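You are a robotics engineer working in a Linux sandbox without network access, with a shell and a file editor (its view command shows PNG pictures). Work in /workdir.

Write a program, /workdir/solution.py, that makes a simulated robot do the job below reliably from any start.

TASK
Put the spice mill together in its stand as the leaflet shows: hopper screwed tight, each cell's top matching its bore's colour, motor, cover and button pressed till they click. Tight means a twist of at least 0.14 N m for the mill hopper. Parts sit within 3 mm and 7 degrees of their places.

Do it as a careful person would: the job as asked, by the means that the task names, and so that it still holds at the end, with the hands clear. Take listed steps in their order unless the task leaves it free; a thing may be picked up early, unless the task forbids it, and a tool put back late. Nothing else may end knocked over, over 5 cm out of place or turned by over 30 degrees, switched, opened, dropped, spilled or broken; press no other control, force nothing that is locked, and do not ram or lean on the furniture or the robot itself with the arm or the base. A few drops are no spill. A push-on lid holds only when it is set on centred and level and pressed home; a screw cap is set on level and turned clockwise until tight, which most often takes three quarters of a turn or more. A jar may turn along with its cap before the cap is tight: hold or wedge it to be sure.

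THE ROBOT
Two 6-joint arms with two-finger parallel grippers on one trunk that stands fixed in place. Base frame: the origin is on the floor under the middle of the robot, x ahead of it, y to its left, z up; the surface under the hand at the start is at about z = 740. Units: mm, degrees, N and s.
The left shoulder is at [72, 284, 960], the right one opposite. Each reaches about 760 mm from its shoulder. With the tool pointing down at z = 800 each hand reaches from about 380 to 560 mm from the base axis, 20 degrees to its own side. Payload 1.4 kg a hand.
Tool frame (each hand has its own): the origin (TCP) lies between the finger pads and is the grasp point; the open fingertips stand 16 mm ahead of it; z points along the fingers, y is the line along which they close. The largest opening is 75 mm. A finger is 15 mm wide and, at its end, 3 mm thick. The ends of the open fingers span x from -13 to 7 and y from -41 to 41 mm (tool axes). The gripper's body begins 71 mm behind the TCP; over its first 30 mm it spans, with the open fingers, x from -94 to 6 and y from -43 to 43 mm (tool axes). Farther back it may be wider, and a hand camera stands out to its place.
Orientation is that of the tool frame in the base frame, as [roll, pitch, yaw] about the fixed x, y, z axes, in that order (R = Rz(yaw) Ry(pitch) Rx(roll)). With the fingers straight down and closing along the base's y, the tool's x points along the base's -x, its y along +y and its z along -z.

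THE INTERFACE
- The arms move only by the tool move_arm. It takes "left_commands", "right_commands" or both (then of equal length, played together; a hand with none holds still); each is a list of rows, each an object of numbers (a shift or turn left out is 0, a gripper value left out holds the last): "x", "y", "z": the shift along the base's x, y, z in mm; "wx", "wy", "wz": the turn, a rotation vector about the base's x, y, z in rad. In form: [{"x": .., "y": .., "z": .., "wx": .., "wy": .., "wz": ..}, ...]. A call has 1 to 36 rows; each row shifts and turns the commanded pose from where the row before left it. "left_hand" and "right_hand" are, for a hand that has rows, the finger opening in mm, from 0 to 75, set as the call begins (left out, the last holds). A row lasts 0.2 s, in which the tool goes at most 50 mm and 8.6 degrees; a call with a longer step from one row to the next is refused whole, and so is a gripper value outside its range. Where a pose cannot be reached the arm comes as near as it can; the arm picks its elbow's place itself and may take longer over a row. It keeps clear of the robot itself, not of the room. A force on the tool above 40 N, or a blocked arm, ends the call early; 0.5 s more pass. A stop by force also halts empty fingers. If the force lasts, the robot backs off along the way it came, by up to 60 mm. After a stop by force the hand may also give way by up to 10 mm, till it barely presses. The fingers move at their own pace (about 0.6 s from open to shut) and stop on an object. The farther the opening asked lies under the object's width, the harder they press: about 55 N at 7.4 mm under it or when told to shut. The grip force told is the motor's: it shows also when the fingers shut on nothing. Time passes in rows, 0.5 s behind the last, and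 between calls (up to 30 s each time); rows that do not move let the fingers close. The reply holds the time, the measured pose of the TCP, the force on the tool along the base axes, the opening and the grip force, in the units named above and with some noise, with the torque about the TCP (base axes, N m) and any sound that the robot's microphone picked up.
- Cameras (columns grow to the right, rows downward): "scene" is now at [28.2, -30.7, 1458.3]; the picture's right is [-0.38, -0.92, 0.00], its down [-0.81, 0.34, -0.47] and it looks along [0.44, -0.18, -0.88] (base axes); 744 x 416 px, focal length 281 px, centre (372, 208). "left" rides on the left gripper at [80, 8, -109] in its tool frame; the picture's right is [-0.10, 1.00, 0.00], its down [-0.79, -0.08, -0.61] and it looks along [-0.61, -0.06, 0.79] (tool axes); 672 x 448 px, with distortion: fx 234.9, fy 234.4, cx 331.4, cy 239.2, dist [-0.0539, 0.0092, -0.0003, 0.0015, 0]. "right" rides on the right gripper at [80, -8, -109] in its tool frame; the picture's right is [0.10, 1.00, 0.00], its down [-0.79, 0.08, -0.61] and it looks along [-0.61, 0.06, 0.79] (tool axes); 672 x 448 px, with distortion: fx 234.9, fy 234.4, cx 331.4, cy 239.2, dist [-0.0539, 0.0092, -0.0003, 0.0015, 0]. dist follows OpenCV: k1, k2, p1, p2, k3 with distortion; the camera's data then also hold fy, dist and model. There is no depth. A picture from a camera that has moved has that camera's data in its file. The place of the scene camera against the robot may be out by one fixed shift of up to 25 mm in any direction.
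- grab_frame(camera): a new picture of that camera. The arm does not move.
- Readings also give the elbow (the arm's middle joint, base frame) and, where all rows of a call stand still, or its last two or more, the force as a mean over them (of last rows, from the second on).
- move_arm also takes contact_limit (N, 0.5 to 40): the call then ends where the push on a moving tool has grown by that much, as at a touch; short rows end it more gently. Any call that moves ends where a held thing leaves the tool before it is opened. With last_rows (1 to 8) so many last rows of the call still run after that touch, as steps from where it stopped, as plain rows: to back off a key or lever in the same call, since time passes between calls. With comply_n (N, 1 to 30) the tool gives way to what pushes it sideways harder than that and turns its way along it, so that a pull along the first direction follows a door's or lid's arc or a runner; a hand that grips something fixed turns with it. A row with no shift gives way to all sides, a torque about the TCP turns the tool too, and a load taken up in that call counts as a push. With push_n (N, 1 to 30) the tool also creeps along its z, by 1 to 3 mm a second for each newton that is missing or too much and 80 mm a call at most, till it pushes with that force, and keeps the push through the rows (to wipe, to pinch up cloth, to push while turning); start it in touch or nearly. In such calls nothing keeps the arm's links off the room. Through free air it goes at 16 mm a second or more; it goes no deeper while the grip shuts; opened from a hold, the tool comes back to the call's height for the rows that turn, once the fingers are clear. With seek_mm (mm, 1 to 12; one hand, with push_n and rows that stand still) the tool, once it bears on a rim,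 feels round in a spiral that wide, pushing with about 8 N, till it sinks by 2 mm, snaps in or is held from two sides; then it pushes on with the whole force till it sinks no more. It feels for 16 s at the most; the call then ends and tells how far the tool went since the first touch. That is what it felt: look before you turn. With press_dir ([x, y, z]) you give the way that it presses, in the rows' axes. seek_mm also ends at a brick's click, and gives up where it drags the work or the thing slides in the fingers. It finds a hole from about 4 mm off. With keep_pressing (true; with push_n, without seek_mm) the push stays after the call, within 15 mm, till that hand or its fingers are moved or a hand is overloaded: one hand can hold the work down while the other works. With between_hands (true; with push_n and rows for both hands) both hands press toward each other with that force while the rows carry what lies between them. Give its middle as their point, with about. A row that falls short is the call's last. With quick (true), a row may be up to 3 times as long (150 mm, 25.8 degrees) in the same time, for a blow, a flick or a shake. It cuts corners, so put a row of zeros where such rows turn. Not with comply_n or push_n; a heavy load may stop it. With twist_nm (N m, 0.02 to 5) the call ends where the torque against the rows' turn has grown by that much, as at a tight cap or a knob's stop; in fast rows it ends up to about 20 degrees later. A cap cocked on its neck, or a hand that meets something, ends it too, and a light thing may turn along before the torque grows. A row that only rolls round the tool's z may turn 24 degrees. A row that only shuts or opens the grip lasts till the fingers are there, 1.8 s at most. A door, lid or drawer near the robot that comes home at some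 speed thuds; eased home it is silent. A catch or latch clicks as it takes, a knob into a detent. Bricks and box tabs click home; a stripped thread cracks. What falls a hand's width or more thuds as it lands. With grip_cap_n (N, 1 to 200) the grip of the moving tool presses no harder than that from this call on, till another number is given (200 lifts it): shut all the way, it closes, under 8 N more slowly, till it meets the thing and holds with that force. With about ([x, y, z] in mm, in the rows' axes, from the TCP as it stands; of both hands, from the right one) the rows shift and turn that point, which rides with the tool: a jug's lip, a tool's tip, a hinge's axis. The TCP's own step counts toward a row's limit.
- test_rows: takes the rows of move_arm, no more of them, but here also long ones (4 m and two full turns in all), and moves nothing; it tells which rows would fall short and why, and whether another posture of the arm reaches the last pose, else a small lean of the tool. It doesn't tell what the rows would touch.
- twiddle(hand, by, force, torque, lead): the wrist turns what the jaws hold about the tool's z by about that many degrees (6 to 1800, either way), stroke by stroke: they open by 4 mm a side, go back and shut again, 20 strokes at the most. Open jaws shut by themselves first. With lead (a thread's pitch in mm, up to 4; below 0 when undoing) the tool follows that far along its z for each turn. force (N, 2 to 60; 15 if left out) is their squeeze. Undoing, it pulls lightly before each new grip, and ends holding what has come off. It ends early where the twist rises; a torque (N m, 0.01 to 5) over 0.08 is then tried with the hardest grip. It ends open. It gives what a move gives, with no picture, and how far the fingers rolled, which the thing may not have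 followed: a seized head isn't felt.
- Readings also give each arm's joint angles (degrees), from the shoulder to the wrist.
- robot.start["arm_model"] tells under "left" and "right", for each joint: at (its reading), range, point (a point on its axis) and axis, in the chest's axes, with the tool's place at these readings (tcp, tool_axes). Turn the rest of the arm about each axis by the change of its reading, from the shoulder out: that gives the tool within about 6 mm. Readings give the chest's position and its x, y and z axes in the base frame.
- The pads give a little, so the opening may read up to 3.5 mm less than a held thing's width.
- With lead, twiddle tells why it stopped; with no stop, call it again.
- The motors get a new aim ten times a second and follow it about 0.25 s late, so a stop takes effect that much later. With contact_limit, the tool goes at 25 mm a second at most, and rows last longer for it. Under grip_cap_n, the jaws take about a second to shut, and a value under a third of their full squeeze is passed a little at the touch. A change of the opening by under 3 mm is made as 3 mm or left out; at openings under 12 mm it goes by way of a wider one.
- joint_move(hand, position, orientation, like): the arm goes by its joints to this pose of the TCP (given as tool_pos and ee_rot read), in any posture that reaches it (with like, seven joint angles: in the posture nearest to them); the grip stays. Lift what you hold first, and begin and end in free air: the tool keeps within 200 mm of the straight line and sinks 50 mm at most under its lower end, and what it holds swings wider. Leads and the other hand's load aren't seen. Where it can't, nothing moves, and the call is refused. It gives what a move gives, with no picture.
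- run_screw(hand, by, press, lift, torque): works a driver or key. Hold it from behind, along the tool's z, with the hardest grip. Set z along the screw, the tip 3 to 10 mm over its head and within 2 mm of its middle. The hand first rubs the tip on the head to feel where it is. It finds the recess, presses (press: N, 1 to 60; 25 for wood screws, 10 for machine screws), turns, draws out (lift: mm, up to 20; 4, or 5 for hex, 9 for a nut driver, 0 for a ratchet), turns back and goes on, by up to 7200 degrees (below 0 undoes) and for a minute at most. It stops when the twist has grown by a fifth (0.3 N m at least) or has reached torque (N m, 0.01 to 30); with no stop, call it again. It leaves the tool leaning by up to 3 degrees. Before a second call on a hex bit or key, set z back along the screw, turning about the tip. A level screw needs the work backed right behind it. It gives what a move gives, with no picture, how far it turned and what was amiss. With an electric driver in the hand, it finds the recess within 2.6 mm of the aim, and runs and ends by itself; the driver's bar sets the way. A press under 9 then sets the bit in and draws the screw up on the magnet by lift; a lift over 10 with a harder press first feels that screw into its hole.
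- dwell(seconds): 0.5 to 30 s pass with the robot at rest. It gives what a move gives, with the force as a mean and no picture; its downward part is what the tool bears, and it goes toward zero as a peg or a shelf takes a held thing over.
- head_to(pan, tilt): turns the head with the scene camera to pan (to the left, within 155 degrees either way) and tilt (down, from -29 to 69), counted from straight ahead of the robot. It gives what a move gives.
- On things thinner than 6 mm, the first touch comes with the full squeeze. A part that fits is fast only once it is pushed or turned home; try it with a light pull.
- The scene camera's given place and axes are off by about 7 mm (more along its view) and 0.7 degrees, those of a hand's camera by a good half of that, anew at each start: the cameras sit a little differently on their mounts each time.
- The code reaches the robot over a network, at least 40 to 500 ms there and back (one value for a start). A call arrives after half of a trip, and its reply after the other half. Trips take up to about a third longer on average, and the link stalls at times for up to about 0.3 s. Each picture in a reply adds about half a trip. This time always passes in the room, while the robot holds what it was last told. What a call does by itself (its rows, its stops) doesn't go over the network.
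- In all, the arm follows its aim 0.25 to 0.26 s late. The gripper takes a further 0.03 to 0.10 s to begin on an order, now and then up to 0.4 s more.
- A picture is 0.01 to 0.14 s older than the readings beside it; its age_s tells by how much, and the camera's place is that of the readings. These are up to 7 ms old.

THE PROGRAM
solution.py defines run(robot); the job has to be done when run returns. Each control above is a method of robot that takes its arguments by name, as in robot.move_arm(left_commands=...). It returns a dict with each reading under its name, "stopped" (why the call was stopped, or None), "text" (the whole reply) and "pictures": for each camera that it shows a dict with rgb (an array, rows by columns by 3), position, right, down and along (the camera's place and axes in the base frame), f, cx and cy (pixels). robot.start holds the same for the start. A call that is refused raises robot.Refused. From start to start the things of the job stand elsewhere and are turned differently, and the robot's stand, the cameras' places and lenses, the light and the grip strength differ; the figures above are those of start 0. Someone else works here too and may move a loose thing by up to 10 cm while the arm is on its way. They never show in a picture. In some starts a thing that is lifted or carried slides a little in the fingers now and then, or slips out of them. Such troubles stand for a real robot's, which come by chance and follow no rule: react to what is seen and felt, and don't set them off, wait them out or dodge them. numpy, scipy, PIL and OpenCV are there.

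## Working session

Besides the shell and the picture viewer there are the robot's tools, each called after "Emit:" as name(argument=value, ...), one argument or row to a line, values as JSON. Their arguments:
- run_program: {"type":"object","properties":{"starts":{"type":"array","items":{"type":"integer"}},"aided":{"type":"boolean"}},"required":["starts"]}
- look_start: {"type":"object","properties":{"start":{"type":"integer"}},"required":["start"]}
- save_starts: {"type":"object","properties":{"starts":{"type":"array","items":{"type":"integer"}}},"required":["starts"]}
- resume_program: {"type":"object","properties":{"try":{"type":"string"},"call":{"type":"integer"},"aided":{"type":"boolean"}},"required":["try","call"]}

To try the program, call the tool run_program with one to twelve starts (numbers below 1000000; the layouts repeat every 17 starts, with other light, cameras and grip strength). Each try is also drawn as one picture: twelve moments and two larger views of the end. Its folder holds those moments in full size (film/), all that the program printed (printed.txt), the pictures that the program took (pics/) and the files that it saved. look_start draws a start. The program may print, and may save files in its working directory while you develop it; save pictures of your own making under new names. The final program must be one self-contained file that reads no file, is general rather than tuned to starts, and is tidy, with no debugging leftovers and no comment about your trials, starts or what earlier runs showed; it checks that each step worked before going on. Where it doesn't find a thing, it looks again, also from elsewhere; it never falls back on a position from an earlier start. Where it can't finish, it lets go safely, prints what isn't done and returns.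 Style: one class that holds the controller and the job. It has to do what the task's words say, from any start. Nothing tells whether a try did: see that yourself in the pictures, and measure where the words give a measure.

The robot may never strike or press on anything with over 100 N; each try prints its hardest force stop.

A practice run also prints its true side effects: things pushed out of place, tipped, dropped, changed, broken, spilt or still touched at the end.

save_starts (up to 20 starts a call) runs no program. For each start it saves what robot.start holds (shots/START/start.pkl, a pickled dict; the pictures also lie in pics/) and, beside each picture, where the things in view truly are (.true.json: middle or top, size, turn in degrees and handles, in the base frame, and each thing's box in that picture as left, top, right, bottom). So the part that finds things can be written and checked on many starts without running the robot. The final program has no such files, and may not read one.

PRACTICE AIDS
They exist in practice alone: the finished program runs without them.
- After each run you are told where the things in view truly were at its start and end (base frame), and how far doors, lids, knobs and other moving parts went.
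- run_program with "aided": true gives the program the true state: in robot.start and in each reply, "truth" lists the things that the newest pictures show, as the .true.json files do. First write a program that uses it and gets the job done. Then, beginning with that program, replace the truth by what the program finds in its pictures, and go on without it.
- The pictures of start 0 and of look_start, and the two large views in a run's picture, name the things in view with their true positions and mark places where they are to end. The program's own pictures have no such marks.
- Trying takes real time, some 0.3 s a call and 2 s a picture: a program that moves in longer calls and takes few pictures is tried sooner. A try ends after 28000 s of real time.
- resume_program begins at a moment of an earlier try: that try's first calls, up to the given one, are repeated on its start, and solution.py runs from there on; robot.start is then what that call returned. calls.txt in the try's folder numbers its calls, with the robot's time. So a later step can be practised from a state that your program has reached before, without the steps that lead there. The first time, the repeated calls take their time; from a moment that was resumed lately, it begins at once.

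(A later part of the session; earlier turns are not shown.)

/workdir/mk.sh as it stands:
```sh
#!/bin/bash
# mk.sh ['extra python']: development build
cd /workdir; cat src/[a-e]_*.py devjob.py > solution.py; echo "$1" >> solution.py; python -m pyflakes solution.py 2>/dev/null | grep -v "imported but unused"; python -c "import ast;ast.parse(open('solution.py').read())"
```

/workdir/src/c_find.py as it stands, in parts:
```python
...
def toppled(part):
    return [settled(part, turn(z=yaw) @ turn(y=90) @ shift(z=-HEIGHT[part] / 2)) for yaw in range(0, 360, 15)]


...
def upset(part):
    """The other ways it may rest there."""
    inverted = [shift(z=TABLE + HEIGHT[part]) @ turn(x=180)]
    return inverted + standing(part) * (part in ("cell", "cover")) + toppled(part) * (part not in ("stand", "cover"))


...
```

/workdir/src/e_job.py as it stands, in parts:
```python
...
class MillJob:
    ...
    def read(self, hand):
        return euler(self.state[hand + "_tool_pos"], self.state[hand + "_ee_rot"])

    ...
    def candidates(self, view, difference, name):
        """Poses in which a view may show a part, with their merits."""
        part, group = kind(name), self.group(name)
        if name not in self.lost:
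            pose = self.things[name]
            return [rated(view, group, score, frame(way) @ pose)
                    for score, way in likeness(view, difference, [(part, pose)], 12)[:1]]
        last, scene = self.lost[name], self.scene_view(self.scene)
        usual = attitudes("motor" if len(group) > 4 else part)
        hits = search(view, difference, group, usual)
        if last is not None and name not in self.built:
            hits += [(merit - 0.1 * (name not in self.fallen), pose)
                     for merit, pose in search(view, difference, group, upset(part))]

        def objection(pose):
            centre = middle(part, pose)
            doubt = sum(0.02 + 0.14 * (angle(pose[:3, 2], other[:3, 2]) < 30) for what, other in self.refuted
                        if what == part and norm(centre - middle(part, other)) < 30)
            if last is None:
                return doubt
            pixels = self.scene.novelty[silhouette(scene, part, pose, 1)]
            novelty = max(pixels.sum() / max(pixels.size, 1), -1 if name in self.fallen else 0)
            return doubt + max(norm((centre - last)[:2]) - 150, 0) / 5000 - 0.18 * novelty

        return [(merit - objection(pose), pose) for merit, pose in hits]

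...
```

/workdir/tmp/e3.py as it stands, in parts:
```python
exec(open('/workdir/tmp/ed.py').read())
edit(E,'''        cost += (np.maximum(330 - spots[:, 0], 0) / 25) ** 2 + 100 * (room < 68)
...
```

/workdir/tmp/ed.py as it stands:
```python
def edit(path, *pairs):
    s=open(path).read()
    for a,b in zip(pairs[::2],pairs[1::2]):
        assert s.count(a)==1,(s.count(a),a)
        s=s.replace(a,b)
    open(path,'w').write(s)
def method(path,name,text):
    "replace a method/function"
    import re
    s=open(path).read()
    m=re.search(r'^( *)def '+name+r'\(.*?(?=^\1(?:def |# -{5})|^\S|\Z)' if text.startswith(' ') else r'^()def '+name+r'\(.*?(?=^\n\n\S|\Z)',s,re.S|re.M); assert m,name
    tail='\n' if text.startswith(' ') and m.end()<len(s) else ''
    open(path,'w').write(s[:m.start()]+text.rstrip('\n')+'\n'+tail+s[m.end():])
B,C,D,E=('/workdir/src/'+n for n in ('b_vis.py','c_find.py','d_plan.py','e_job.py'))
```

```bash
cd /workdir; cat > tmp/e1.py <<'E'
exec(open('/workdir/tmp/ed.py').read())
edit(E, '''        if last is not None and name not in self.built:
            hits +=''', '''        if last is not None and name not in [*self.built, "stand"]:
            hits +=''')
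edit(C, '''toppled(part) * (part not in ("stand", "cover"))''', '''toppled(part) * (part != "cover")''')
E
python tmp/e1.py; grep -n "upset(" src/*; ./mk.sh; cat devjob.py | head -80
```

```text
src/c_find.py:61:def upset(part):
src/c_find.py:225:               best_of(attitudes(part) + upset(part), [5, 5, 3, 2, 2, 8])]
src/e_job.py:281:                     for merit, pose in search(view, difference, group, upset(part))]

import pickle, json, traceback, time
np.set_printoptions(precision=1,suppress=True,linewidth=200)
NAMES={'mill stand':'stand','mill foot':'foot','grinding cone':'cone','mill hopper':'hopper','motor unit':'motor','battery cell':'cell','mill cover':'cover','mill button':'button'}
RESUME=None; UNTIL=None
LOG=open('log.txt','w')
_print=print
def log(*a): _print(*a,file=LOG,flush=True)
def print(*a): log('PRINT',*a)
class Spy:
    def __init__(s,r): s.r=r; s.start=r.start; s.Refused=r.Refused; s.n=0; s.truth=r.start.get('truth'); s.pic=None; s.k=0
    def __getattr__(s,name):
        def f(**k):
            o=getattr(s.r,name)(**k); s.n+=1
            if name=='grab_frame':
                s.truth=o.get('truth'); s.pic=o['pictures'][k['camera']]; log(f'#{s.n} grab',k['camera'],'pic',s.k); s.k+=1
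                return o
            hs=[h for h in HANDS if h+'_commands' in k or k.get('hand')==h]
            extra=[l.replace('the force on the tool changed by as much as was asked','CONTACT').split(';')[0] for l in o['text'].split('\n') if not l.startswith(('left','right','time_s','chest','head pan','stops so far'))]
            log(f'#{s.n} t{o["time_s"]:.0f}',name if name!='move_arm' else '',' '.join(f"{a.replace('_commands','')}={len(b) if a.endswith('commands') else b}" for a,b in k.items()),
                *[f"{o[h+'_tool_pos']} {o[h+'_ee_rot']} F{o.get(h+'_mean force',o[h+'_ft_force'])} T{o[h+'_torque']} g{o[h+'_finger_gap']}/{o[h+'_grip_force']}".replace(', ',' ') for h in hs],*extra)
            return o
        return f
_fit=fit; FITS=[]
def fit(view,group,guess,spread,others=(),*a,**k):
    r=_fit(view,group,guess,spread,others,*a,**k); FITS.append(dict(cam=view.pose,group=group,guess=guess,spread=spread,others=list(others),pose=r[0],match=r[1],left=r[2]))
    if CUR: CUR['fits'].append(FITS[-1])
    return r
CUR={}; ALL=[]
class Dev(MillJob):
    def true(s,name,pose):
        T=[t for t in s.robot.truth or [] if NAMES.get(t['name'])==kind(name)]
        return min(T,key=lambda t:norm(middle(name,pose)-t['centre'])) if T else None
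    def tr(s,name,pose):
        t=s.true(name,pose); return f"truth {np.array(t['centre'])} t{t['tilt']} y{t['yaw']} est-truth {middle(name,pose)-t['centre']}" if t else ''
    def flush(s):
        if CUR: pickle.dump(CUR,open('p%03d.pkl'%CUR['k'],'wb')); CUR.clear()
    def view(s,hand):
        s.flush(); v=super().view(hand); pic=dict(s.robot.pic); pic['rgb']=cv2.imencode('.png',pic['rgb'])[1] if KEEP else None
        CUR.update(k=s.robot.k-1,pic=pic,pose=v.pose,blind=np.packbits(v.blind),truth=s.robot.truth,things=dict(s.things),load=dict(s.load),mount=s.mount[hand],hand=hand,gap=s.gap(hand),fits=[],step=s.step)
        return v
    def locate(s,hand,view,names):
        old=middle(names[0],s.things[names[0]]); k=len(FITS); m=super().locate(hand,view,names); p=s.things[names[0]]
        log('   locate',hand,names,'m %.2f'%max(f['match'] for f in FITS[k:]),'' if m else 'NOMATCH','moved',middle(names[0],p)-old,'axis',np.degrees(p[:3,2]),s.tr(names[0],p),'err',offset(s.read(hand),s.actual(hand))); return m
    def check_load(s,hand,view):
        old=s.load[hand][1]; super().check_load(hand,view); m=max(FITS[-1]['match'],FITS[-2]['match']); n,pl=s.load[hand]; p=s.held(hand); c=shift(z=HEIGHT[kind(n)]/2)
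        log('   load',n,'m %.2f (%.2f %.2f)'%(m,FITS[-2]['match'],FITS[-1]['match']),'change',offset(old@c,pl@c),'axis',np.degrees(p[:3,2]),s.tr(n,p)); return m
    def compare(s,hand,watcher,*a):
        n=s.load[hand][0]; old=s.held(hand); k=len(FITS); r=super().compare(hand,watcher,*a); p=s.held(hand); b=BENEATH[kind(n)][0]
        d=lower_end(n,p)-lower_end(n,s.seat(n,MOUTH[kind(n)])); t1,t2=s.true(n,p),s.true(b,s.things[b])
        e=(middle(n,p)-middle(b,s.things[b]))-(np.array(t1['centre'])-t2['centre']) if t1 and t2 else ''
        log('   COMPARE',n,'miss',d,'tilt',swing(s.seat(n,0)[:3,2],p[:3,2]),'load change',lower_end(n,p)-lower_end(n,old),'m',np.array([f['match']*100 for f in FITS[k:]]).astype(int),'relerr',e,'true tilt',t1 and t1['tilt']); return r
    def sink(s,hand,depth,*a):
        g=super().sink(hand,depth,*a); log('   SINK needed %.1f gone %.1f'%(depth,g)); return g
    def standing_out(s,hand,name,*a):
        k=len(FITS); r=super().standing_out(hand,name,*a); F=max(FITS[k+1:] or FITS[-1:],key=lambda f:f['match']); x=''
        m=s.true('motor',s.things['motor']) if 'motor' in s.built else None; t=s.true(name,s.things[name])
        if m and name=='motor': x='spin%+.0f'%((heading(s.things[name][:3,0])-m['yaw']-45+90)%180-90)
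        elif m and t and kind(name)=='cell': x='ok' if (abs((heading(np.subtract(t['centre'],m['centre']))-m['yaw']-45+90)%180-90)<45)==(t['tilt']<90) else 'WRONGBORE'
        log('   PROUD',name,r and round(r,1),'m %.2f%s'%(F['match'],x),'tilt %.1f'%angle(F['pose'][:3,2],F['guess'][:3,2]),s.tr(name,s.things[name])); return r
    def detect(s,view,D,names,*a):
        t=time.time(); r=super().detect(view,D,names,*a); log('   DETECT %.0fs'%(time.time()-t),'hand' if view.lens.any() else 'scene','lost',list(s.lost),'; '.join(f"{n} {middle(n,s.things[n])[:2].round()} {s.tr(n,s.things[n]).split('est-truth')[-1]}" for n in names if n in s.things)) if names else 0; return r
    def survey(s,w):
        super().survey(w); pickle.dump((s.robot.pic,s.robot.truth,s.scene_shift,dict(s.things),s.space.astype(np.float16),s.room),open('scene%03d.pkl'%(s.robot.k-1),'wb'))
    def plan(s,name,*a,**k):
        t=time.time(); r=super().plan(name,*a,**k); log('   plan',name,r[0],'pitch %.0f'%np.degrees(np.arctan2(-r[1][2,0],-r[1][2,2])),'yaw %.0f'%heading(-r[1][:3,0]),'%.1fs'%(time.time()-t)); return r
    def do(s,name):
        s.step=name; s.flush(); tag=f'{name}_{s.robot.n}'
        pickle.dump({k:v for k,v in s.__dict__.items() if k not in ('robot','do')}|dict(n=s.robot.n),open(f'state_{tag}.pkl','wb')); log('STEP',tag,'real %.0f cpu %.0f'%(time.time()-T0,time.process_time()))
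        if name==UNTIL: raise SystemExit
        try: return super().do(name)
        except RuntimeError: log('   AT',' < '.join(f.name for f in traceback.extract_tb(__import__('sys').exc_info()[2])[:1:-1])); raise
KEEP=True; T0=time.time()
def run(robot):
    global STEPS
    if RESUME:
        s=Dev.__new__(Dev); s.__dict__.update(pickle.load(open('/workdir/runs/'+RESUME,'rb'))); s.robot=Spy(robot); s.robot.n=s.n; s.state=robot.start; k=STEPS.index(s.step); done=STEPS[:k]; do=s.do
        s.do=lambda n: None if n in done else do(n)
    else: s=Dev(Spy(robot))
    try: s.run()
```

Emit:
run_program(
  starts=[68,77,78,79,80,81,82,83,84,85,86,87],
  aided=true,
)

```text
start 68: the program ran to its end; ended at 1309 s after 755 calls; force stops 0; side effects: none; picture: runs/052_start68/film.png
truly, at the start (base frame, mm): mill stand middle [375.0, -142.0, 751.0], turned 112.0 degrees; mill foot middle [668.0, -267.0, 762.0], turned 116.0 degrees; grinding cone middle [421.0, -452.0, 773.0], turned 97.0 degrees; battery cell middle [259.0, -291.0, 755.0], turned -104.0 degrees; battery cell middle [251.0, -324.0, 755.0], turned -104.0 degrees; battery cell middle [243.0, -357.0, 755.0], turned -104.0 degrees; battery cell middle [235.0, -390.0, 755.0], turned -104.0 degrees; mill hopper middle [397.0, -377.0, 760.0], turned 115.0 degrees; motor unit middle [538.0, -232.0, 769.0], turned -101.0 degrees; mill cover middle [326.0, -532.0, 765.0], turned -109.0 degrees; mill button middle [409.0, -586.0, 747.0], turned -30.0 degrees; cell rest middle [247.0, -341.0, 747.0], turned -104.0 degrees; whipping paddle middle [103.0, -576.0, 769.0], turned -120.0 degrees; processor lid middle [237.0, -682.0, 765.0], turned 135.0 degrees; spice mill leaflet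 middle [649.0, -538.0, 873.0], turned -134.0 degrees; drive spindle middle [12.0, -624.0, 777.0], turned -135.0 degrees
truly, at the end (base frame, mm): mill stand middle [337.0, -74.0, 751.0], turned 139.0 degrees; mill foot middle [337.0, -75.0, 770.0], turned 107.0 degrees; grinding cone middle [336.0, -75.0, 793.0], turned 138.0 degrees; mill hopper middle [337.0, -75.0, 804.0], turned -4.0 degrees; motor unit middle [337.0, -75.0, 846.0], turned -27.0 degrees; mill cover middle [337.0, -75.0, 869.0], turned -162.0 degrees; mill button middle [337.0, -75.0, 909.0], turned 46.0 degrees; whipping paddle middle [103.0, -576.0, 769.0], turned -120.0 degrees; drive spindle middle [12.0, -624.0, 777.0], turned -135.0 degrees; processor base middle [38.0, -775.0, 807.0], turned -135.0 degrees; processor lid middle [237.0, -682.0, 765.0], turned 135.0 degrees; paddle knob middle [-35.0, -672.0, 748.0], turned 135.0 degrees; cell rest middle [247.0, -342.0, 747.0], turned -106.0 degrees; food pusher middle [-84.0, -721.0, 767.0], turned -135.0 degrees
built 11

start 77: the program ran to its end; ended at 1155 s after 576 calls; force stops 0; side effects: none; picture: runs/052_start77/film.png
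truly, at the start (base frame, mm): mill stand middle [581.0, 42.0, 751.0], turned -18.0 degrees; mill foot middle [361.0, 164.0, 762.0], turned -70.0 degrees; grinding cone middle [445.0, 279.0, 773.0], turned 75.0 degrees; battery cell middle [456.0, 59.0, 755.0], turned -120.0 degrees; battery cell middle [439.0, 29.0, 755.0], turned -120.0 degrees; battery cell middle [422.0, 0.0, 755.0], turned -120.0 degrees; battery cell middle [405.0, -29.0, 755.0], turned -120.0 degrees; mill hopper middle [676.0, 174.0, 760.0], turned -8.0 degrees; motor unit middle [516.0, -237.0, 769.0], turned -82.0 degrees; mill cover middle [499.0, 197.0, 765.0], turned -161.0 degrees; mill button middle [546.0, -97.0, 747.0], turned -96.0 degrees; cell rest middle [431.0, 15.0, 747.0], turned -120.0 degrees; whipping paddle middle [480.0, -335.0, 769.0], turned -75.0 degrees; drive spindle middle [450.0, -433.0, 777.0], turned -90.0 degrees; processor lid middle [650.0, -315.0, 765.0], turned 180.0 degrees
truly, at the end (base frame, mm): mill stand middle [320.0, -86.0, 751.0], turned -44.0 degrees; mill foot middle [320.0, -87.0, 770.0], turned -117.0 degrees; grinding cone middle [320.0, -87.0, 793.0], turned 30.0 degrees; mill hopper middle [320.0, -87.0, 804.0], turned 93.0 degrees; motor unit middle [320.0, -87.0, 846.0], turned -100.0 degrees; mill cover middle [320.0, -87.0, 869.0], turned 106.0 degrees; mill button middle [320.0, -87.0, 909.0], turned -82.0 degrees; food pusher middle [450.0, -569.0, 767.0], turned -90.0 degrees; drive spindle middle [450.0, -433.0, 777.0], turned -90.0 degrees; paddle knob middle [450.0, -500.0, 748.0], turned 180.0 degrees
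built 11

start 78: the program ran to its end; ended at 1113 s after 597 calls; force stops 0; side effects: none; picture: runs/052_start78/film.png
truly, at the start (base frame, mm): mill stand middle [470.0, 41.0, 751.0], turned 109.0 degrees; mill foot middle [566.0, 154.0, 762.0], turned -81.0 degrees; grinding cone middle [678.0, 6.0, 773.0], turned -16.0 degrees; battery cell middle [446.0, -65.0, 755.0], turned -85.0 degrees; battery cell middle [449.0, -98.0, 755.0], turned -85.0 degrees; battery cell middle [452.0, -132.0, 755.0], turned -85.0 degrees; battery cell middle [454.0, -166.0, 755.0], turned -85.0 degrees; mill hopper middle [569.0, -117.0, 760.0], turned 89.0 degrees; motor unit middle [608.0, 11.0, 769.0], turned 109.0 degrees; mill cover middle [595.0, -222.0, 765.0], turned -119.0 degrees; mill button middle [344.0, -121.0, 747.0], turned 76.0 degrees; cell rest middle [450.0, -115.0, 747.0], turned -85.0 degrees; whipping paddle middle [480.0, -385.0, 769.0], turned -75.0 degrees; drive spindle middle [450.0, -483.0, 777.0], turned -90.0 degrees; processor lid middle [650.0, -365.0, 765.0], turned 180.0 degrees; paddle knob middle [450.0, -550.0, 748.0], turned 180.0 degrees
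truly, at the end (base frame, mm): mill stand middle [318.0, 53.0, 751.0], turned 104.0 degrees; mill foot middle [318.0, 53.0, 770.0], turned -140.0 degrees; mill hopper middle [318.0, 53.0, 804.0], turned -92.0 degrees; motor unit middle [318.0, 53.0, 846.0], turned 115.0 degrees; mill cover middle [318.0, 53.0, 869.0], turned -140.0 degrees; mill button middle [318.0, 53.0, 909.0], turned 96.0 degrees; drive spindle middle [450.0, -483.0, 777.0], turned -90.0 degrees; food pusher middle [450.0, -619.0, 767.0], turned -90.0 degrees; paddle knob middle [450.0, -550.0, 748.0], turned 180.0 degrees
built 11

start 79: the program ran to its end; ended at 1043 s after 519 calls; force stops 0; side effects: none; picture: runs/052_start79/film.png
truly, at the start (base frame, mm): mill stand middle [647.0, -17.0, 751.0], turned 89.0 degrees; mill foot middle [389.0, 160.0, 762.0], turned -147.0 degrees; grinding cone middle [532.0, 219.0, 773.0], turned -12.0 degrees; battery cell middle [463.0, -89.0, 755.0], turned -108.0 degrees; battery cell middle [453.0, -121.0, 755.0], turned -108.0 degrees; battery cell middle [442.0, -153.0, 755.0], turned -108.0 degrees; battery cell middle [432.0, -186.0, 755.0], turned -108.0 degrees; mill hopper middle [669.0, 163.0, 760.0], turned 83.0 degrees; motor unit middle [577.0, -135.0, 769.0], turned -150.0 degrees; mill cover middle [589.0, -238.0, 765.0], turned -77.0 degrees; mill button middle [445.0, 81.0, 747.0], turned 55.0 degrees; cell rest middle [448.0, -137.0, 747.0], turned -108.0 degrees; whipping paddle middle [480.0, -385.0, 769.0], turned -75.0 degrees; drive spindle middle [450.0, -483.0, 777.0], turned -90.0 degrees
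truly, at the end (base frame, mm): mill stand middle [319.0, 34.0, 751.0], turned 149.0 degrees; mill foot middle [318.0, 35.0, 770.0], turned 141.0 degrees; grinding cone middle [319.0, 35.0, 793.0], turned -54.0 degrees; mill hopper middle [318.0, 35.0, 804.0], turned -179.0 degrees; motor unit middle [318.0, 35.0, 846.0], turned -106.0 degrees; mill cover middle [318.0, 35.0, 869.0], turned -100.0 degrees; mill button middle [318.0, 35.0, 909.0], turned 36.0 degrees; drive spindle middle [450.0, -483.0, 777.0], turned -90.0 degrees; food pusher middle [450.0, -619.0, 767.0], turned -90.0 degrees; paddle knob middle [450.0, -550.0, 748.0], turned 180.0 degrees
built 11

start 80: the program ran to its end; ended at 1133 s after 520 calls; force stops 0; side effects: none; picture: runs/052_start80/film.png
truly, at the start (base frame, mm): mill stand middle [641.0, 20.0, 751.0], turned 3.0 degrees; mill foot middle [529.0, -4.0, 762.0], turned 18.0 degrees; grinding cone middle [481.0, 155.0, 773.0], turned 94.0 degrees; battery cell middle [470.0, -108.0, 755.0], turned -77.0 degrees; battery cell middle [477.0, -141.0, 755.0], turned -77.0 degrees; battery cell middle [485.0, -174.0, 755.0], turned -77.0 degrees; battery cell middle [493.0, -207.0, 755.0], turned -77.0 degrees; mill hopper middle [556.0, 213.0, 760.0], turned -50.0 degrees; motor unit middle [629.0, -143.0, 769.0], turned -161.0 degrees; mill cover middle [372.0, -58.0, 765.0], turned 10.0 degrees; mill button middle [392.0, 150.0, 747.0], turned -116.0 degrees; drive spindle middle [450.0, -483.0, 777.0], turned -90.0 degrees; paddle knob middle [450.0, -550.0, 748.0], turned 180.0 degrees; whipping paddle middle [480.0, -385.0, 769.0], turned -75.0 degrees; food pusher middle [450.0, -619.0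, 767.0], turned -90.0 degrees; processor base middle [575.0, -571.0, 807.0], turned -90.0 degrees
truly, at the end (base frame, mm): mill stand middle [318.0, 69.0, 751.0], turned -34.0 degrees; mill foot middle [318.0, 69.0, 770.0], turned -13.0 degrees; grinding cone middle [318.0, 69.0, 793.0], turned 31.0 degrees; mill hopper middle [318.0, 69.0, 804.0], turned 80.0 degrees; motor unit middle [318.0, 69.0, 846.0], turned -140.0 degrees; mill cover middle [318.0, 69.0, 869.0], turned 113.0 degrees; mill button middle [318.0, 69.0, 909.0], turned -142.0 degrees; drive spindle middle [450.0, -483.0, 777.0], turned -90.0 degrees; food pusher middle [450.0, -619.0, 767.0], turned -90.0 degrees; paddle knob middle [450.0, -550.0, 748.0], turned 180.0 degrees
built 11

start 81: the program ran to its end; ended at 1275 s after 561 calls; force stops 0; side effects: none; picture: runs/052_start81/film.png
truly, at the start (base frame, mm): mill stand middle [568.0, 47.0, 751.0], turned -78.0 degrees; mill foot middle [582.0, 258.0, 762.0], turned 116.0 degrees; grinding cone middle [473.0, 157.0, 773.0], turned -72.0 degrees; battery cell middle [462.0, -70.0, 755.0], turned -95.0 degrees; battery cell middle [460.0, -104.0, 755.0], turned -95.0 degrees; battery cell middle [457.0, -138.0, 755.0], turned -95.0 degrees; battery cell middle [454.0, -172.0, 755.0], turned -95.0 degrees; mill hopper middle [379.0, 196.0, 760.0], turned 131.0 degrees; motor unit middle [691.0, 32.0, 769.0], turned 151.0 degrees; mill cover middle [611.0, -127.0, 765.0], turned 15.0 degrees; mill button middle [343.0, 47.0, 747.0], turned -1.0 degrees; drive spindle middle [450.0, -483.0, 777.0], turned -90.0 degrees; paddle knob middle [450.0, -550.0, 748.0], turned 180.0 degrees; whipping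 paddle middle [480.0, -385.0, 769.0], turned -75.0 degrees; food pusher middle [450.0, -619.0, 767.0], turned -90.0 degrees; processor base middle [575.0, -571.0, 807.0], turned -90.0 degrees
truly, at the end (base frame, mm): mill stand middle [301.0, -38.0, 751.0], turned -142.0 degrees; mill foot middle [300.0, -39.0, 770.0], turned 26.0 degrees; grinding cone middle [300.0, -39.0, 793.0], turned -100.0 degrees; mill hopper middle [300.0, -39.0, 804.0], turned -119.0 degrees; motor unit middle [300.0, -39.0, 846.0], turned 112.0 degrees; mill cover middle [300.0, -39.0, 869.0], turned -94.0 degrees; mill button middle [300.0, -39.0, 909.0], turned 7.0 degrees; drive spindle middle [450.0, -483.0, 777.0], turned -90.0 degrees; food pusher middle [450.0, -619.0, 767.0], turned -90.0 degrees; paddle knob middle [450.0, -550.0, 748.0], turned 180.0 degrees
built 11

start 82: the program ran to its end; ended at 1183 s after 513 calls; force stops 0; side effects: none; picture: runs/052_start82/film.png
truly, at the start (base frame, mm): mill stand middle [657.0, 84.0, 751.0], turned 7.0 degrees; mill foot middle [644.0, -101.0, 762.0], turned 145.0 degrees; grinding cone middle [356.0, -83.0, 773.0], turned -160.0 degrees; battery cell middle [500.0, -39.0, 755.0], turned -121.0 degrees; battery cell middle [482.0, -68.0, 755.0], turned -121.0 degrees; battery cell middle [465.0, -97.0, 755.0], turned -121.0 degrees; battery cell middle [447.0, -126.0, 755.0], turned -121.0 degrees; mill hopper middle [512.0, 82.0, 760.0], turned 122.0 degrees; motor unit middle [549.0, 194.0, 769.0], turned 1.0 degrees; mill cover middle [619.0, -238.0, 765.0], turned -145.0 degrees; mill button middle [356.0, 77.0, 747.0], turned -35.0 degrees; drive spindle middle [450.0, -483.0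, 777.0], turned -90.0 degrees; whipping paddle middle [480.0, -385.0, 769.0], turned -75.0 degrees; paddle knob middle [450.0, -550.0, 748.0], turned 180.0 degrees; food pusher middle [450.0, -619.0, 767.0], turned -90.0 degrees; cell rest middle [473.0, -83.0, 747.0], turned -121.0 degrees
truly, at the end (base frame, mm): mill stand middle [301.0, 5.0, 751.0], turned -52.0 degrees; mill foot middle [301.0, 4.0, 770.0], turned -175.0 degrees; mill hopper middle [301.0, 4.0, 804.0], turned -137.0 degrees; motor unit middle [301.0, 4.0, 846.0], turned -45.0 degrees; mill cover middle [301.0, 4.0, 869.0], turned -76.0 degrees; mill button middle [301.0, 4.0, 909.0], turned -24.0 degrees; drive spindle middle [450.0, -483.0, 777.0], turned -90.0 degrees; food pusher middle [450.0, -619.0, 767.0], turned -90.0 degrees; paddle knob middle [450.0, -550.0, 748.0], turned 180.0 degrees
built 11

start 83: the program ran to its end; ended at 1280 s after 543 calls; force stops 0; side effects: none; picture: runs/052_start83/film.png
truly, at the start (base frame, mm): mill stand middle [599.0, 17.0, 751.0], turned 24.0 degrees; mill foot middle [358.0, 119.0, 762.0], turned -8.0 degrees; grinding cone middle [404.0, -98.0, 773.0], turned 178.0 degrees; battery cell middle [481.0, 38.0, 755.0], turned -91.0 degrees; battery cell middle [480.0, 4.0, 755.0], turned -91.0 degrees; battery cell middle [480.0, -30.0, 755.0], turned -91.0 degrees; battery cell middle [479.0, -64.0, 755.0], turned -91.0 degrees; mill hopper middle [613.0, 186.0, 760.0], turned 139.0 degrees; motor unit middle [484.0, -195.0, 769.0], turned 114.0 degrees; mill cover middle [633.0, -220.0, 765.0], turned -24.0 degrees; mill button middle [427.0, -277.0, 747.0], turned -108.0 degrees; whipping paddle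 middle [480.0, -385.0, 769.0], turned -75.0 degrees; drive spindle middle [450.0, -483.0, 777.0], turned -90.0 degrees; cell rest middle [480.0, -13.0, 747.0], turned -91.0 degrees; paddle knob middle [450.0, -550.0, 748.0], turned 180.0 degrees; processor lid middle [650.0, -365.0, 765.0], turned 180.0 degrees
truly, at the end (base frame, mm): mill stand middle [319.0, -32.0, 751.0], turned 38.0 degrees; mill foot middle [319.0, -32.0, 770.0], turned -98.0 degrees; grinding cone middle [319.0, -32.0, 793.0], turned 131.0 degrees; mill hopper middle [319.0, -32.0, 804.0], turned -131.0 degrees; motor unit middle [319.0, -32.0, 846.0], turned -176.0 degrees; mill cover middle [319.0, -32.0, 869.0], turned -123.0 degrees; mill button middle [319.0, -32.0, 909.0], turned -61.0 degrees; drive spindle middle [450.0, -483.0, 777.0], turned -90.0 degrees; food pusher middle [450.0, -619.0, 767.0], turned -90.0 degrees; paddle knob middle [450.0, -550.0, 748.0], turned 180.0 degrees
built 11

start 84: the program ran to its end; ended at 1186 s after 561 calls; force stops 0; side effects: none; picture: runs/052_start84/film.png
truly, at the start (base frame, mm): mill stand middle [390.0, 84.0, 751.0], turned -112.0 degrees; mill foot middle [593.0, -15.0, 762.0], turned 179.0 degrees; grinding cone middle [564.0, 186.0, 773.0], turned -58.0 degrees; battery cell middle [361.0, -46.0, 755.0], turned -61.0 degrees; battery cell middle [377.0, -76.0, 755.0], turned -61.0 degrees; battery cell middle [394.0, -105.0, 755.0], turned -61.0 degrees; battery cell middle [411.0, -135.0, 755.0], turned -61.0 degrees; mill hopper middle [551.0, 78.0, 760.0], turned -129.0 degrees; motor unit middle [663.0, -134.0, 769.0], turned -47.0 degrees; mill cover middle [658.0, 152.0, 765.0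], turned -11.0 degrees; mill button middle [667.0, 0.0, 747.0], turned -96.0 degrees; drive spindle middle [450.0, -483.0, 777.0], turned -90.0 degrees; paddle knob middle [450.0, -550.0, 748.0], turned 180.0 degrees; whipping paddle middle [480.0, -385.0, 769.0], turned -75.0 degrees; cell rest middle [386.0, -91.0, 747.0], turned -61.0 degrees; food pusher middle [450.0, -619.0, 767.0], turned -90.0 degrees
truly, at the end (base frame, mm): mill stand middle [341.0, 91.0, 751.0], turned -84.0 degrees; mill foot middle [340.0, 91.0, 770.0], turned -175.0 degrees; mill hopper middle [340.0, 91.0, 804.0], turned 29.0 degrees; motor unit middle [340.0, 91.0, 846.0], turned -23.0 degrees; mill cover middle [340.0, 91.0, 869.0], turned -128.0 degrees; mill button middle [340.0, 91.0, 909.0], turned -114.0 degrees; drive spindle middle [450.0, -483.0, 777.0], turned -90.0 degrees; food pusher middle [450.0, -619.0, 767.0], turned -90.0 degrees; paddle knob middle [450.0, -550.0, 748.0], turned 180.0 degrees
built 11

start 85: the program ran to its end; ended at 1354 s after 619 calls; force stops 0; side effects: none; picture: runs/052_start85/film.png
truly, at the start (base frame, mm): mill stand middle [375.0, -142.0, 751.0], turned 112.0 degrees; mill foot middle [668.0, -267.0, 762.0], turned 116.0 degrees; grinding cone middle [421.0, -452.0, 773.0], turned 97.0 degrees; battery cell middle [259.0, -291.0, 755.0], turned -104.0 degrees; battery cell middle [251.0, -324.0, 755.0], turned -104.0 degrees; battery cell middle [243.0, -357.0, 755.0], turned -104.0 degrees; battery cell middle [235.0, -390.0, 755.0], turned -104.0 degrees; mill hopper middle [397.0, -377.0, 760.0], turned 115.0 degrees; motor unit middle [538.0, -232.0, 769.0], turned -101.0 degrees;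 mill cover middle [326.0, -532.0, 765.0], turned -109.0 degrees; mill button middle [409.0, -586.0, 747.0], turned -30.0 degrees; cell rest middle [247.0, -341.0, 747.0], turned -104.0 degrees; whipping paddle middle [103.0, -576.0, 769.0], turned -120.0 degrees; spice mill leaflet middle [649.0, -538.0, 873.0], turned -134.0 degrees; processor lid middle [237.0, -682.0, 765.0], turned 135.0 degrees; drive spindle middle [12.0, -624.0, 777.0], turned -135.0 degrees
truly, at the end (base frame, mm): mill stand middle [350.0, -98.0, 751.0], turned 132.0 degrees; mill foot middle [350.0, -99.0, 770.0], turned 144.0 degrees; grinding cone middle [350.0, -99.0, 793.0], turned 178.0 degrees; mill hopper middle [350.0, -99.0, 804.0], turned -46.0 degrees; motor unit middle [350.0, -99.0, 846.0], turned -57.0 degrees; mill cover middle [350.0, -99.0, 869.0], turned 178.0 degrees; mill button middle [350.0, -99.0, 909.0], turned 79.0 degrees; whipping paddle middle [103.0, -576.0, 769.0], turned -120.0 degrees; drive spindle middle [12.0, -624.0, 777.0], turned -135.0 degrees; processor base middle [38.0, -775.0, 807.0], turned -135.0 degrees; processor lid middle [237.0, -682.0, 765.0], turned 135.0 degrees; paddle knob middle [-35.0, -672.0, 748.0], turned 135.0 degrees; cell rest middle [245.0, -341.0, 747.0], turned -103.0 degrees; food pusher middle [-84.0, -721.0, 767.0], turned -135.0 degrees
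built 11

start 86: the program ran to its end; ended at 1252 s after 563 calls; force stops 0; side effects: none; picture: runs/052_start86/film.png
truly, at the start (base frame, mm): mill stand middle [522.0, 139.0, 751.0], turned -87.0 degrees; mill foot middle [633.0, 14.0, 762.0], turned -2.0 degrees; grinding cone middle [502.0, 270.0, 773.0], turned 55.0 degrees; battery cell middle [473.0, -12.0, 755.0], turned -96.0 degrees; battery cell middle [470.0, -45.0, 755.0], turned -96.0 degrees; battery cell middle [467.0, -79.0, 755.0], turned -96.0 degrees; battery cell middle [463.0, -113.0, 755.0], turned -96.0 degrees; mill hopper middle [370.0, -64.0, 760.0], turned 130.0 degrees; motor unit middle [559.0, -66.0, 769.0], turned 151.0 degrees; mill cover middle [630.0, 190.0, 765.0], turned -82.0 degrees; mill button middle [400.0, 147.0, 747.0], turned 8.0 degrees; drive spindle middle [450.0, -433.0, 777.0], turned -90.0 degrees; paddle knob middle [450.0, -500.0, 748.0], turned 180.0 degrees; food pusher middle [450.0, -569.0, 767.0], turned -90.0 degrees; whipping paddle middle [480.0, -335.0, 769.0], turned -75.0 degrees; processor base middle [575.0, -521.0, 807.0], turned -90.0 degrees
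truly, at the end (base frame, mm): mill stand middle [322.0, 66.0, 751.0], turned -129.0 degrees; mill foot middle [322.0, 66.0, 770.0], turned -64.0 degrees; mill hopper middle [322.0, 66.0, 804.0], turned -61.0 degrees; motor unit middle [322.0, 66.0, 846.0], turned -170.0 degrees; mill cover middle [322.0, 66.0, 869.0], turned 132.0 degrees; mill button middle [322.0, 66.0, 909.0], turned -1.0 degrees; food pusher middle [450.0, -569.0, 767.0], turned -90.0 degrees; drive spindle middle [450.0, -433.0, 777.0], turned -90.0 degrees; paddle knob middle [450.0, -500.0, 748.0], turned 180.0 degrees
built 11

start 87: the program ran to its end; ended at 1107 s after 539 calls; force stops 0; side effects: none; picture: runs/052_start87/film.png
truly, at the start (base frame, mm): mill stand middle [632.0, 31.0, 751.0], turned -50.0 degrees; mill foot middle [489.0, 76.0, 762.0], turned 12.0 degrees; grinding cone middle [398.0, 95.0, 773.0], turned -33.0 degrees; battery cell middle [454.0, -63.0, 755.0], turned -86.0 degrees; battery cell middle [456.0, -97.0, 755.0], turned -86.0 degrees; battery cell middle [459.0, -131.0, 755.0], turned -86.0 degrees; battery cell middle [461.0, -165.0, 755.0], turned -86.0 degrees; mill hopper middle [481.0, 167.0, 760.0], turned 43.0 degrees; motor unit middle [596.0, -182.0, 769.0], turned -134.0 degrees; mill cover middle [599.0, 160.0, 765.0], turned 168.0 degrees; mill button middle [283.0, 137.0, 747.0], turned -101.0 degrees; cell rest middle [457.0, -114.0, 747.0], turned -86.0 degrees; whipping paddle middle [480.0, -335.0, 769.0], turned -75.0 degrees; drive spindle middle [450.0, -433.0, 777.0], turned -90.0 degrees
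truly, at the end (base frame, mm): mill stand middle [302.0, -1.0, 751.0], turned -81.0 degrees; mill foot middle [302.0, -1.0, 770.0], turned -49.0 degrees; mill hopper middle [302.0, -1.0, 804.0], turned -159.0 degrees; motor unit middle [302.0, -1.0, 846.0], turned -55.0 degrees; mill cover middle [302.0, -1.0, 869.0], turned 108.0 degrees; mill button middle [302.0, -1.0, 909.0], turned -81.0 degrees; food pusher middle [450.0, -569.0, 767.0], turned -90.0 degrees; drive spindle middle [450.0, -433.0, 777.0], turned -90.0 degrees; paddle knob middle [450.0, -500.0, 748.0], turned 180.0 degrees
built 11
```

```bash
cd /workdir; for d in runs/052_*; do echo $d; grep PRINT $d/log.txt; grep -c WRONGBORE $d/log.txt; done
```

```text
runs/052_start68
PRINT Trouble: the motor slipped out of the fingers.
PRINT Trouble: the cell slipped out of the fingers.
PRINT Trouble: the button does not go into its seat.
PRINT The mill is put together.
0
runs/052_start77
PRINT Trouble: the motor slipped out of the fingers.
PRINT The mill is put together.
0
runs/052_start78
PRINT Trouble: no free way for the left arm.
PRINT The mill is put together.
0
runs/052_start79
PRINT The mill is put together.
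0
runs/052_start80
PRINT The mill is put together.
0
runs/052_start81
PRINT The mill is put together.
0
runs/052_start82
PRINT Trouble: no way to grasp the cover.
PRINT The mill is put together.
0
runs/052_start83
PRINT Trouble: the stand is not quite where it seemed to be.
PRINT The mill is put together.
0
runs/052_start84
PRINT The mill is put together.
0
runs/052_start85
PRINT Trouble: the stand slipped out of the fingers.
PRINT Trouble: the cell slipped out of the fingers.
PRINT Trouble: the cell slipped out of the fingers.
PRINT Trouble: the cell slipped out of the fingers.
PRINT Trouble: the cell slipped out of the fingers.
PRINT Trouble: the button slipped out of the fingers.
PRINT The mill is put together.
0
runs/052_start86
PRINT Trouble: the stand has been moved.
PRINT Trouble: the cell slipped out of the fingers.
PRINT The mill is put together.
0
runs/052_start87
PRINT Trouble: no free way for the left arm.
PRINT The mill is put together.
0
```

```bash
cd /workdir; for r in 78 87 82 83; do echo == $r; grep -n -B7 -A3 "PRINT Trouble" runs/052_start$r/log.txt | cut -c1-230; done
```

```text
== 78
544-   PROUD cell2 None m 0.68ok tilt 0.4 truth [314.  42. 866.] t180 y132.0 est-truth [ 3.5 -1.4 -0.7]
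545-#386 grab right pic 97
546-   locate right ['stand', 'foot', 'cone', 'hopper', 'motor', 'cell0', 'cell1'] m 0.75  moved [0.1 0.  0. ] axis [ 0.5  0.3 57.3] truth [318.  53. 751.] t0 y104.0 est-truth [ 2.9 -2.2 -0.8] err [ 4.5 -2.5 -4.4 -1.1  0.8 -0.5]
547-   PROUD cell2 0.1 m 0.84ok tilt 0.4 truth [314.  42. 866.] t180 y132.0 est-truth [ 3.8 -1.7 -0.7]
548-STEP cell3_386 real 936 cpu 109
549-#387 t756  left=7 contact_limit=10 [219.2 103.5 940.5] [-179.5 40.6 153.0] F[-0.6 0.6 -0.2] T[-0.02 -0.02 0.0] g74.8/0.1
550-   AT travel < park < survey < survey
551:PRINT Trouble: no free way for the left arm.
552-STEP cell3_387 real 955 cpu 117
553-#388 t765  left=26 left_hand=75.0 [121.2 538.6 1022.0] [178.1 -0.4 -103.7] F[-0.4 0.5 0.4] T[0.03 0.01 0.0] g74.8/0.1
554-#389 t770  right=23 right_hand=75.0 [125.9 -543.4 1021.6] [179.0 1.2 105.9] F[0.5 0.8 -0.1] T[0.0 0.02 0.03] g74.8/0.0
== 87
266-#189 t431  right=4 [298.2 0.2 884.6] [179.0 21.1 -101.7] F[1.0 0.3 -0.8] T[-0.01 0.01 -0.04] g62.0/0.1
267-#190 t433  right=7 right_hand=75.0 [295.9 -8.0 934.2] [179.0 21.0 -102.0] F[0.38 0.3 -0.52] T[-0.03 0.03 -0.01] g75.0/0.0
268-#191 grab left pic 48
269-   locate left ['stand', 'foot', 'cone', 'hopper'] m 0.57  moved [ 1.4 -0.5 -0.1] axis [-0.2  0.4 57.3] truth [302.  -2. 751.] t0 y-81.0 est-truth [ 0.7 -4.3 -0.4] err [ 7.1  6.8 -3.9  5.1 -1.2 -2.3]
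270-   PROUD motor 2.8 m 0.75spin+0 tilt 0.2 truth [302.  -1. 847.] t0 y-55.0 est-truth [ 0.4 -4.7 -0.4]
271-#192 t447  left=7 contact_limit=10 [165.3 51.6 938.7] [-173.6 30.0 165.0] F[-0.3 0.2 -1.0] T[-0.01 0.0 0.01] g74.6/0.0
272-   AT travel < park < press < snap
273:PRINT Trouble: no free way for the left arm.
274-STEP motor_192 real 599 cpu 78
275-#193 t457  left=29 left_hand=75.0 [130.7 558.5 1019.2] [-179.2 2.3 -101.5] F[-0.2 0.7 0.4] T[-0.02 0.01 0.01] g74.6/0.0
276-#194 t461  right=16 right_hand=75.0 [234.9 -13.3 876.1] [177.9 28.3 -169.4] F[0.38 0.07 0.0] T[-0.02 0.04 0.01] g75.0/0.0
== 82
594-#413 t938  left=25 left_hand=75.0 [111.1 565.5 1021.2] [177.5 3.6 -106.0] F[-0.4 -0.1 -1.0] T[0.04 0.0 0.04] g75.0/0.1
595-#414 t944  right=25 right_hand=75.0 [127.6 -522.0 1022.2] [-179.3 -1.9 107.3] F[-0.2 -1.6 -0.3] T[0.06 0.0 -0.02] g74.5/0.0
596-#415 grab scene pic 108
597-#416 t951  right=23 right_hand=75.0 [543.4 -237.8 818.7] [-178.1 17.6 172.2] F[0.07 0.0 0.11] T[-0.02 -0.02 -0.01] g74.5/0.1
598-#417 grab right pic 109
599-   locate right ['cover'] m 0.61  moved [ 0.7  2.9 -0.1] axis [46.8 33.1  0.1] truth [ 619. -238.  765.] t90 y-145.0 est-truth [  1.4 -10.    0.4] err [ 1.6 -7.5  2.7  0.8 -2.5 -2.1]
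600-   AT plan < plan < take < fetch < insert
601:PRINT Trouble: no way to grasp the cover.
602-STEP cover_417 real 1118 cpu 127
603-#418 t960  right=23 right_hand=75.0 [129.5 -522.8 1018.7] [-179.5 -2.2 107.0] F[-0.1 -0.6 -0.3] T[-0.02 0.02 0.0] g74.5/0.1
604-#419 grab scene pic 110
== 83
16-#10 t62  left=9 left_hand=38.0 [597.1 53.7 808.1] [-179.8 31.1 169.9] F[-1.4 0.69 0.04] T[-0.01 0.02 0.02] g38.1/0.0
17-#11 grab left pic 4
18-   locate left ['stand'] m 0.08 NOMATCH moved [0. 0. 0.] axis [ 0.   0.  57.3] truth [597. -53. 751.] t0 y24.0 est-truth [ 3.  66.3  0. ] err [-1.2 -1.6  0.6  0.3  0.5  0.7]
19-   locate left ['stand'] m 0.09 NOMATCH moved [0. 0. 0.] axis [ 0.   0.  57.3] truth [597. -53. 751.] t0 y24.0 est-truth [ 3.  66.3  0. ] err [-1.2 -1.6  0.6  0.3  0.5  0.7]
20-   DETECT 0s hand lost [] stand [597. -57.]  [-0.2 -3.7  0. ]
21-   locate left ['stand'] m 0.73  moved [0.  0.1 0. ] axis [ 0.   0.  57.3] truth [597. -53. 751.] t0 y24.0 est-truth [-0.2 -3.6  0. ] err [-1.2 -1.6  0.5  0.3  0.5  0.7]
22-   AT take < fetch < place_stand
23:PRINT Trouble: the stand is not quite where it seemed to be.
24-STEP stand_11 real 197 cpu 33
25-#12 t70  left=26 left_hand=75.0 [127.6 546.7 1015.1] [179.8 0.6 -105.6] F[0.4 0.7 -0.1] T[0.0 0.05 0.03] g74.9/0.1
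26-#13 grab scene pic 5
```

```bash
cd /workdir; n=$(grep -n "does not go into" runs/052_start68/log.txt | cut -d: -f1); sed -n "$((n-190)),$((n+40))p" runs/052_start68/log.txt | grep -v grab | grep -E "COMPARE|SINK|PRINT|load|plan|PROUD|STEP" | cut -c1-230
```

```text
   COMPARE cover miss [-0.3  0.5  3.4] tilt [0.3 0.3 0. ] load change [-0.5  0.8 -1. ] m [69 70 70 65 50 50] relerr [-0.5 -0.1 -1.6] true tilt 0
   SINK needed 49.4 gone 50.8
   PROUD cover 1.7 m 0.81 tilt 1.0 truth [336. -75. 870.] t0 y-163.0 est-truth [ 2.3 -4.1 -2. ]
STEP button_570 real 1339 cpu 189
   plan button right pitch 38 yaw -40 0.2s
   plan button right pitch 38 yaw -30 0.2s
   load button m 0.87 (0.87 0.85) change [-0.3  0.1 -1.8 -0.  -0.3  0. ] axis [-0.3  0.4 57.3] truth [ 398. -579.  802.] t0 y-29.0 est-truth [ 6.2 -4.7  1.4]
   load button m 0.86 (0.85 0.86) change [ 0.3 -0.  -0.4  0.  -0.2 -0. ] axis [ 0.  -0.8 57.3] truth [330. -79. 941.] t1 y37.0 est-truth [ 5.5 -0.1 -3. ]
   COMPARE button miss [-0.2  0.3  5.8] tilt [ 0.1 -0.4 -0. ] load change [-0.2 -0.1 -0.2] m [80  0  0 57 80 80] relerr [ 2.5  2.9 -1.2] true tilt 0
   COMPARE button miss [-0.2  0.3  5.5] tilt [ 0.  -0.3 -0. ] load change [-0.4 -0.3 -0.1] m [87  0  0 58 79 79] relerr [ 2.4  2.8 -1.5] true tilt 0
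   COMPARE button miss [-0.2 -0.9  2.4] tilt [-0.2  0.1 -0. ] load change [ 0.4  0.4 -0. ] m [79  0  0 56 79 79] relerr [ 2.5  2.7 -1.6] true tilt 0
   SINK needed 8.4 gone 3.3
   COMPARE button miss [ 0.1 -0.6  4.3] tilt [-0.3  0.2 -0. ] load change [-0.  -0.2 -0.1] m [80  0 25 55 80 80] relerr [ 2.8  2.  -1.7] true tilt 1
   SINK needed 10.3 gone 5.6
   COMPARE button miss [-2.   0.7 -1.3] tilt [0.1 0.2 0. ] load change [-0.9 -0.1 -3.6] m [78  0 49 56 79 79] relerr [ 1.7  2.4 -5.3] true tilt 0
   COMPARE button miss [1.2 1.  6.8] tilt [-0.4  1.1  0. ] load change [1.7 0.9 2.4] m [80 50 59 58 78 83] relerr [ 3.   2.8 -3.2] true tilt 1
   COMPARE button miss [ 1.  -1.3  4.5] tilt [ 0.2 -0.3 -0. ] load change [0.3 0.3 0.8] m [86  0  0 54 79 80] relerr [ 3.6  3.5 -1.5] true tilt 1
   COMPARE button miss [-0.4 -0.2  4.2] tilt [-0.  -0.1 -0. ] load change [0.3 0.1 0.4] m [87  0  0 58 79 79] relerr [ 3.3  2.6 -0.8] true tilt 1
   SINK needed 10.2 gone 5.7
   COMPARE button miss [-1.1  0.4  4.5] tilt [0.2 0.2 0. ] load change [-0.2 -0.4  0.2] m [88  0  0 55 79 81] relerr [ 4.7  3.2 -1.5] true tilt 0
   SINK needed 10.5 gone 5.2
   COMPARE button miss [ 0.6 -0.6  4.2] tilt [-0.  -0.1 -0. ] load change [-0.1  0.1  0. ] m [87  0  0 58 81 81] relerr [ 3.3  2.1 -1.8] true tilt 0
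   SINK needed 10.2 gone 5.2
   COMPARE button miss [-0.1  0.2  5. ] tilt [ 0.1 -0.2 -0. ] load change [ 0.  -0.3  0. ] m [87  0  0 57 79 80] relerr [ 3.7  2.  -1. ] true tilt 0
   SINK needed 11.0 gone 6.9
   COMPARE button miss [0.2 1.1 4.6] tilt [ 0.2 -0.1  0. ] load change [-0.2  0.2  0.2] m [87  0  0 58 80 80] relerr [ 4.   1.7 -1.4] true tilt 0
   SINK needed 10.6 gone 6.5
PRINT Trouble: the button does not go into its seat.
STEP button_677 real 1499 cpu 201
   plan button right pitch 20 yaw 50 0.7s
   plan button right pitch 20 yaw -20 0.8s
   load button m 0.86 (0.84 0.86) change [-0.2  0.3 -0.8  0.  -0.2 -0. ] axis [-0.1  0.2 57.3] truth [ 326. -205.  805.] t0 y30.0 est-truth [ 3.7 -1.1 -0.6]
   load button m 0.84 (0.83 0.84) change [ 0.1 -0.  -0.1 -0.  -0.1  0. ] axis [-0.1 -0.4 57.3] truth [336. -79. 944.] t0 y47.0 est-truth [ 5.4 -1.2 -4.6]
```

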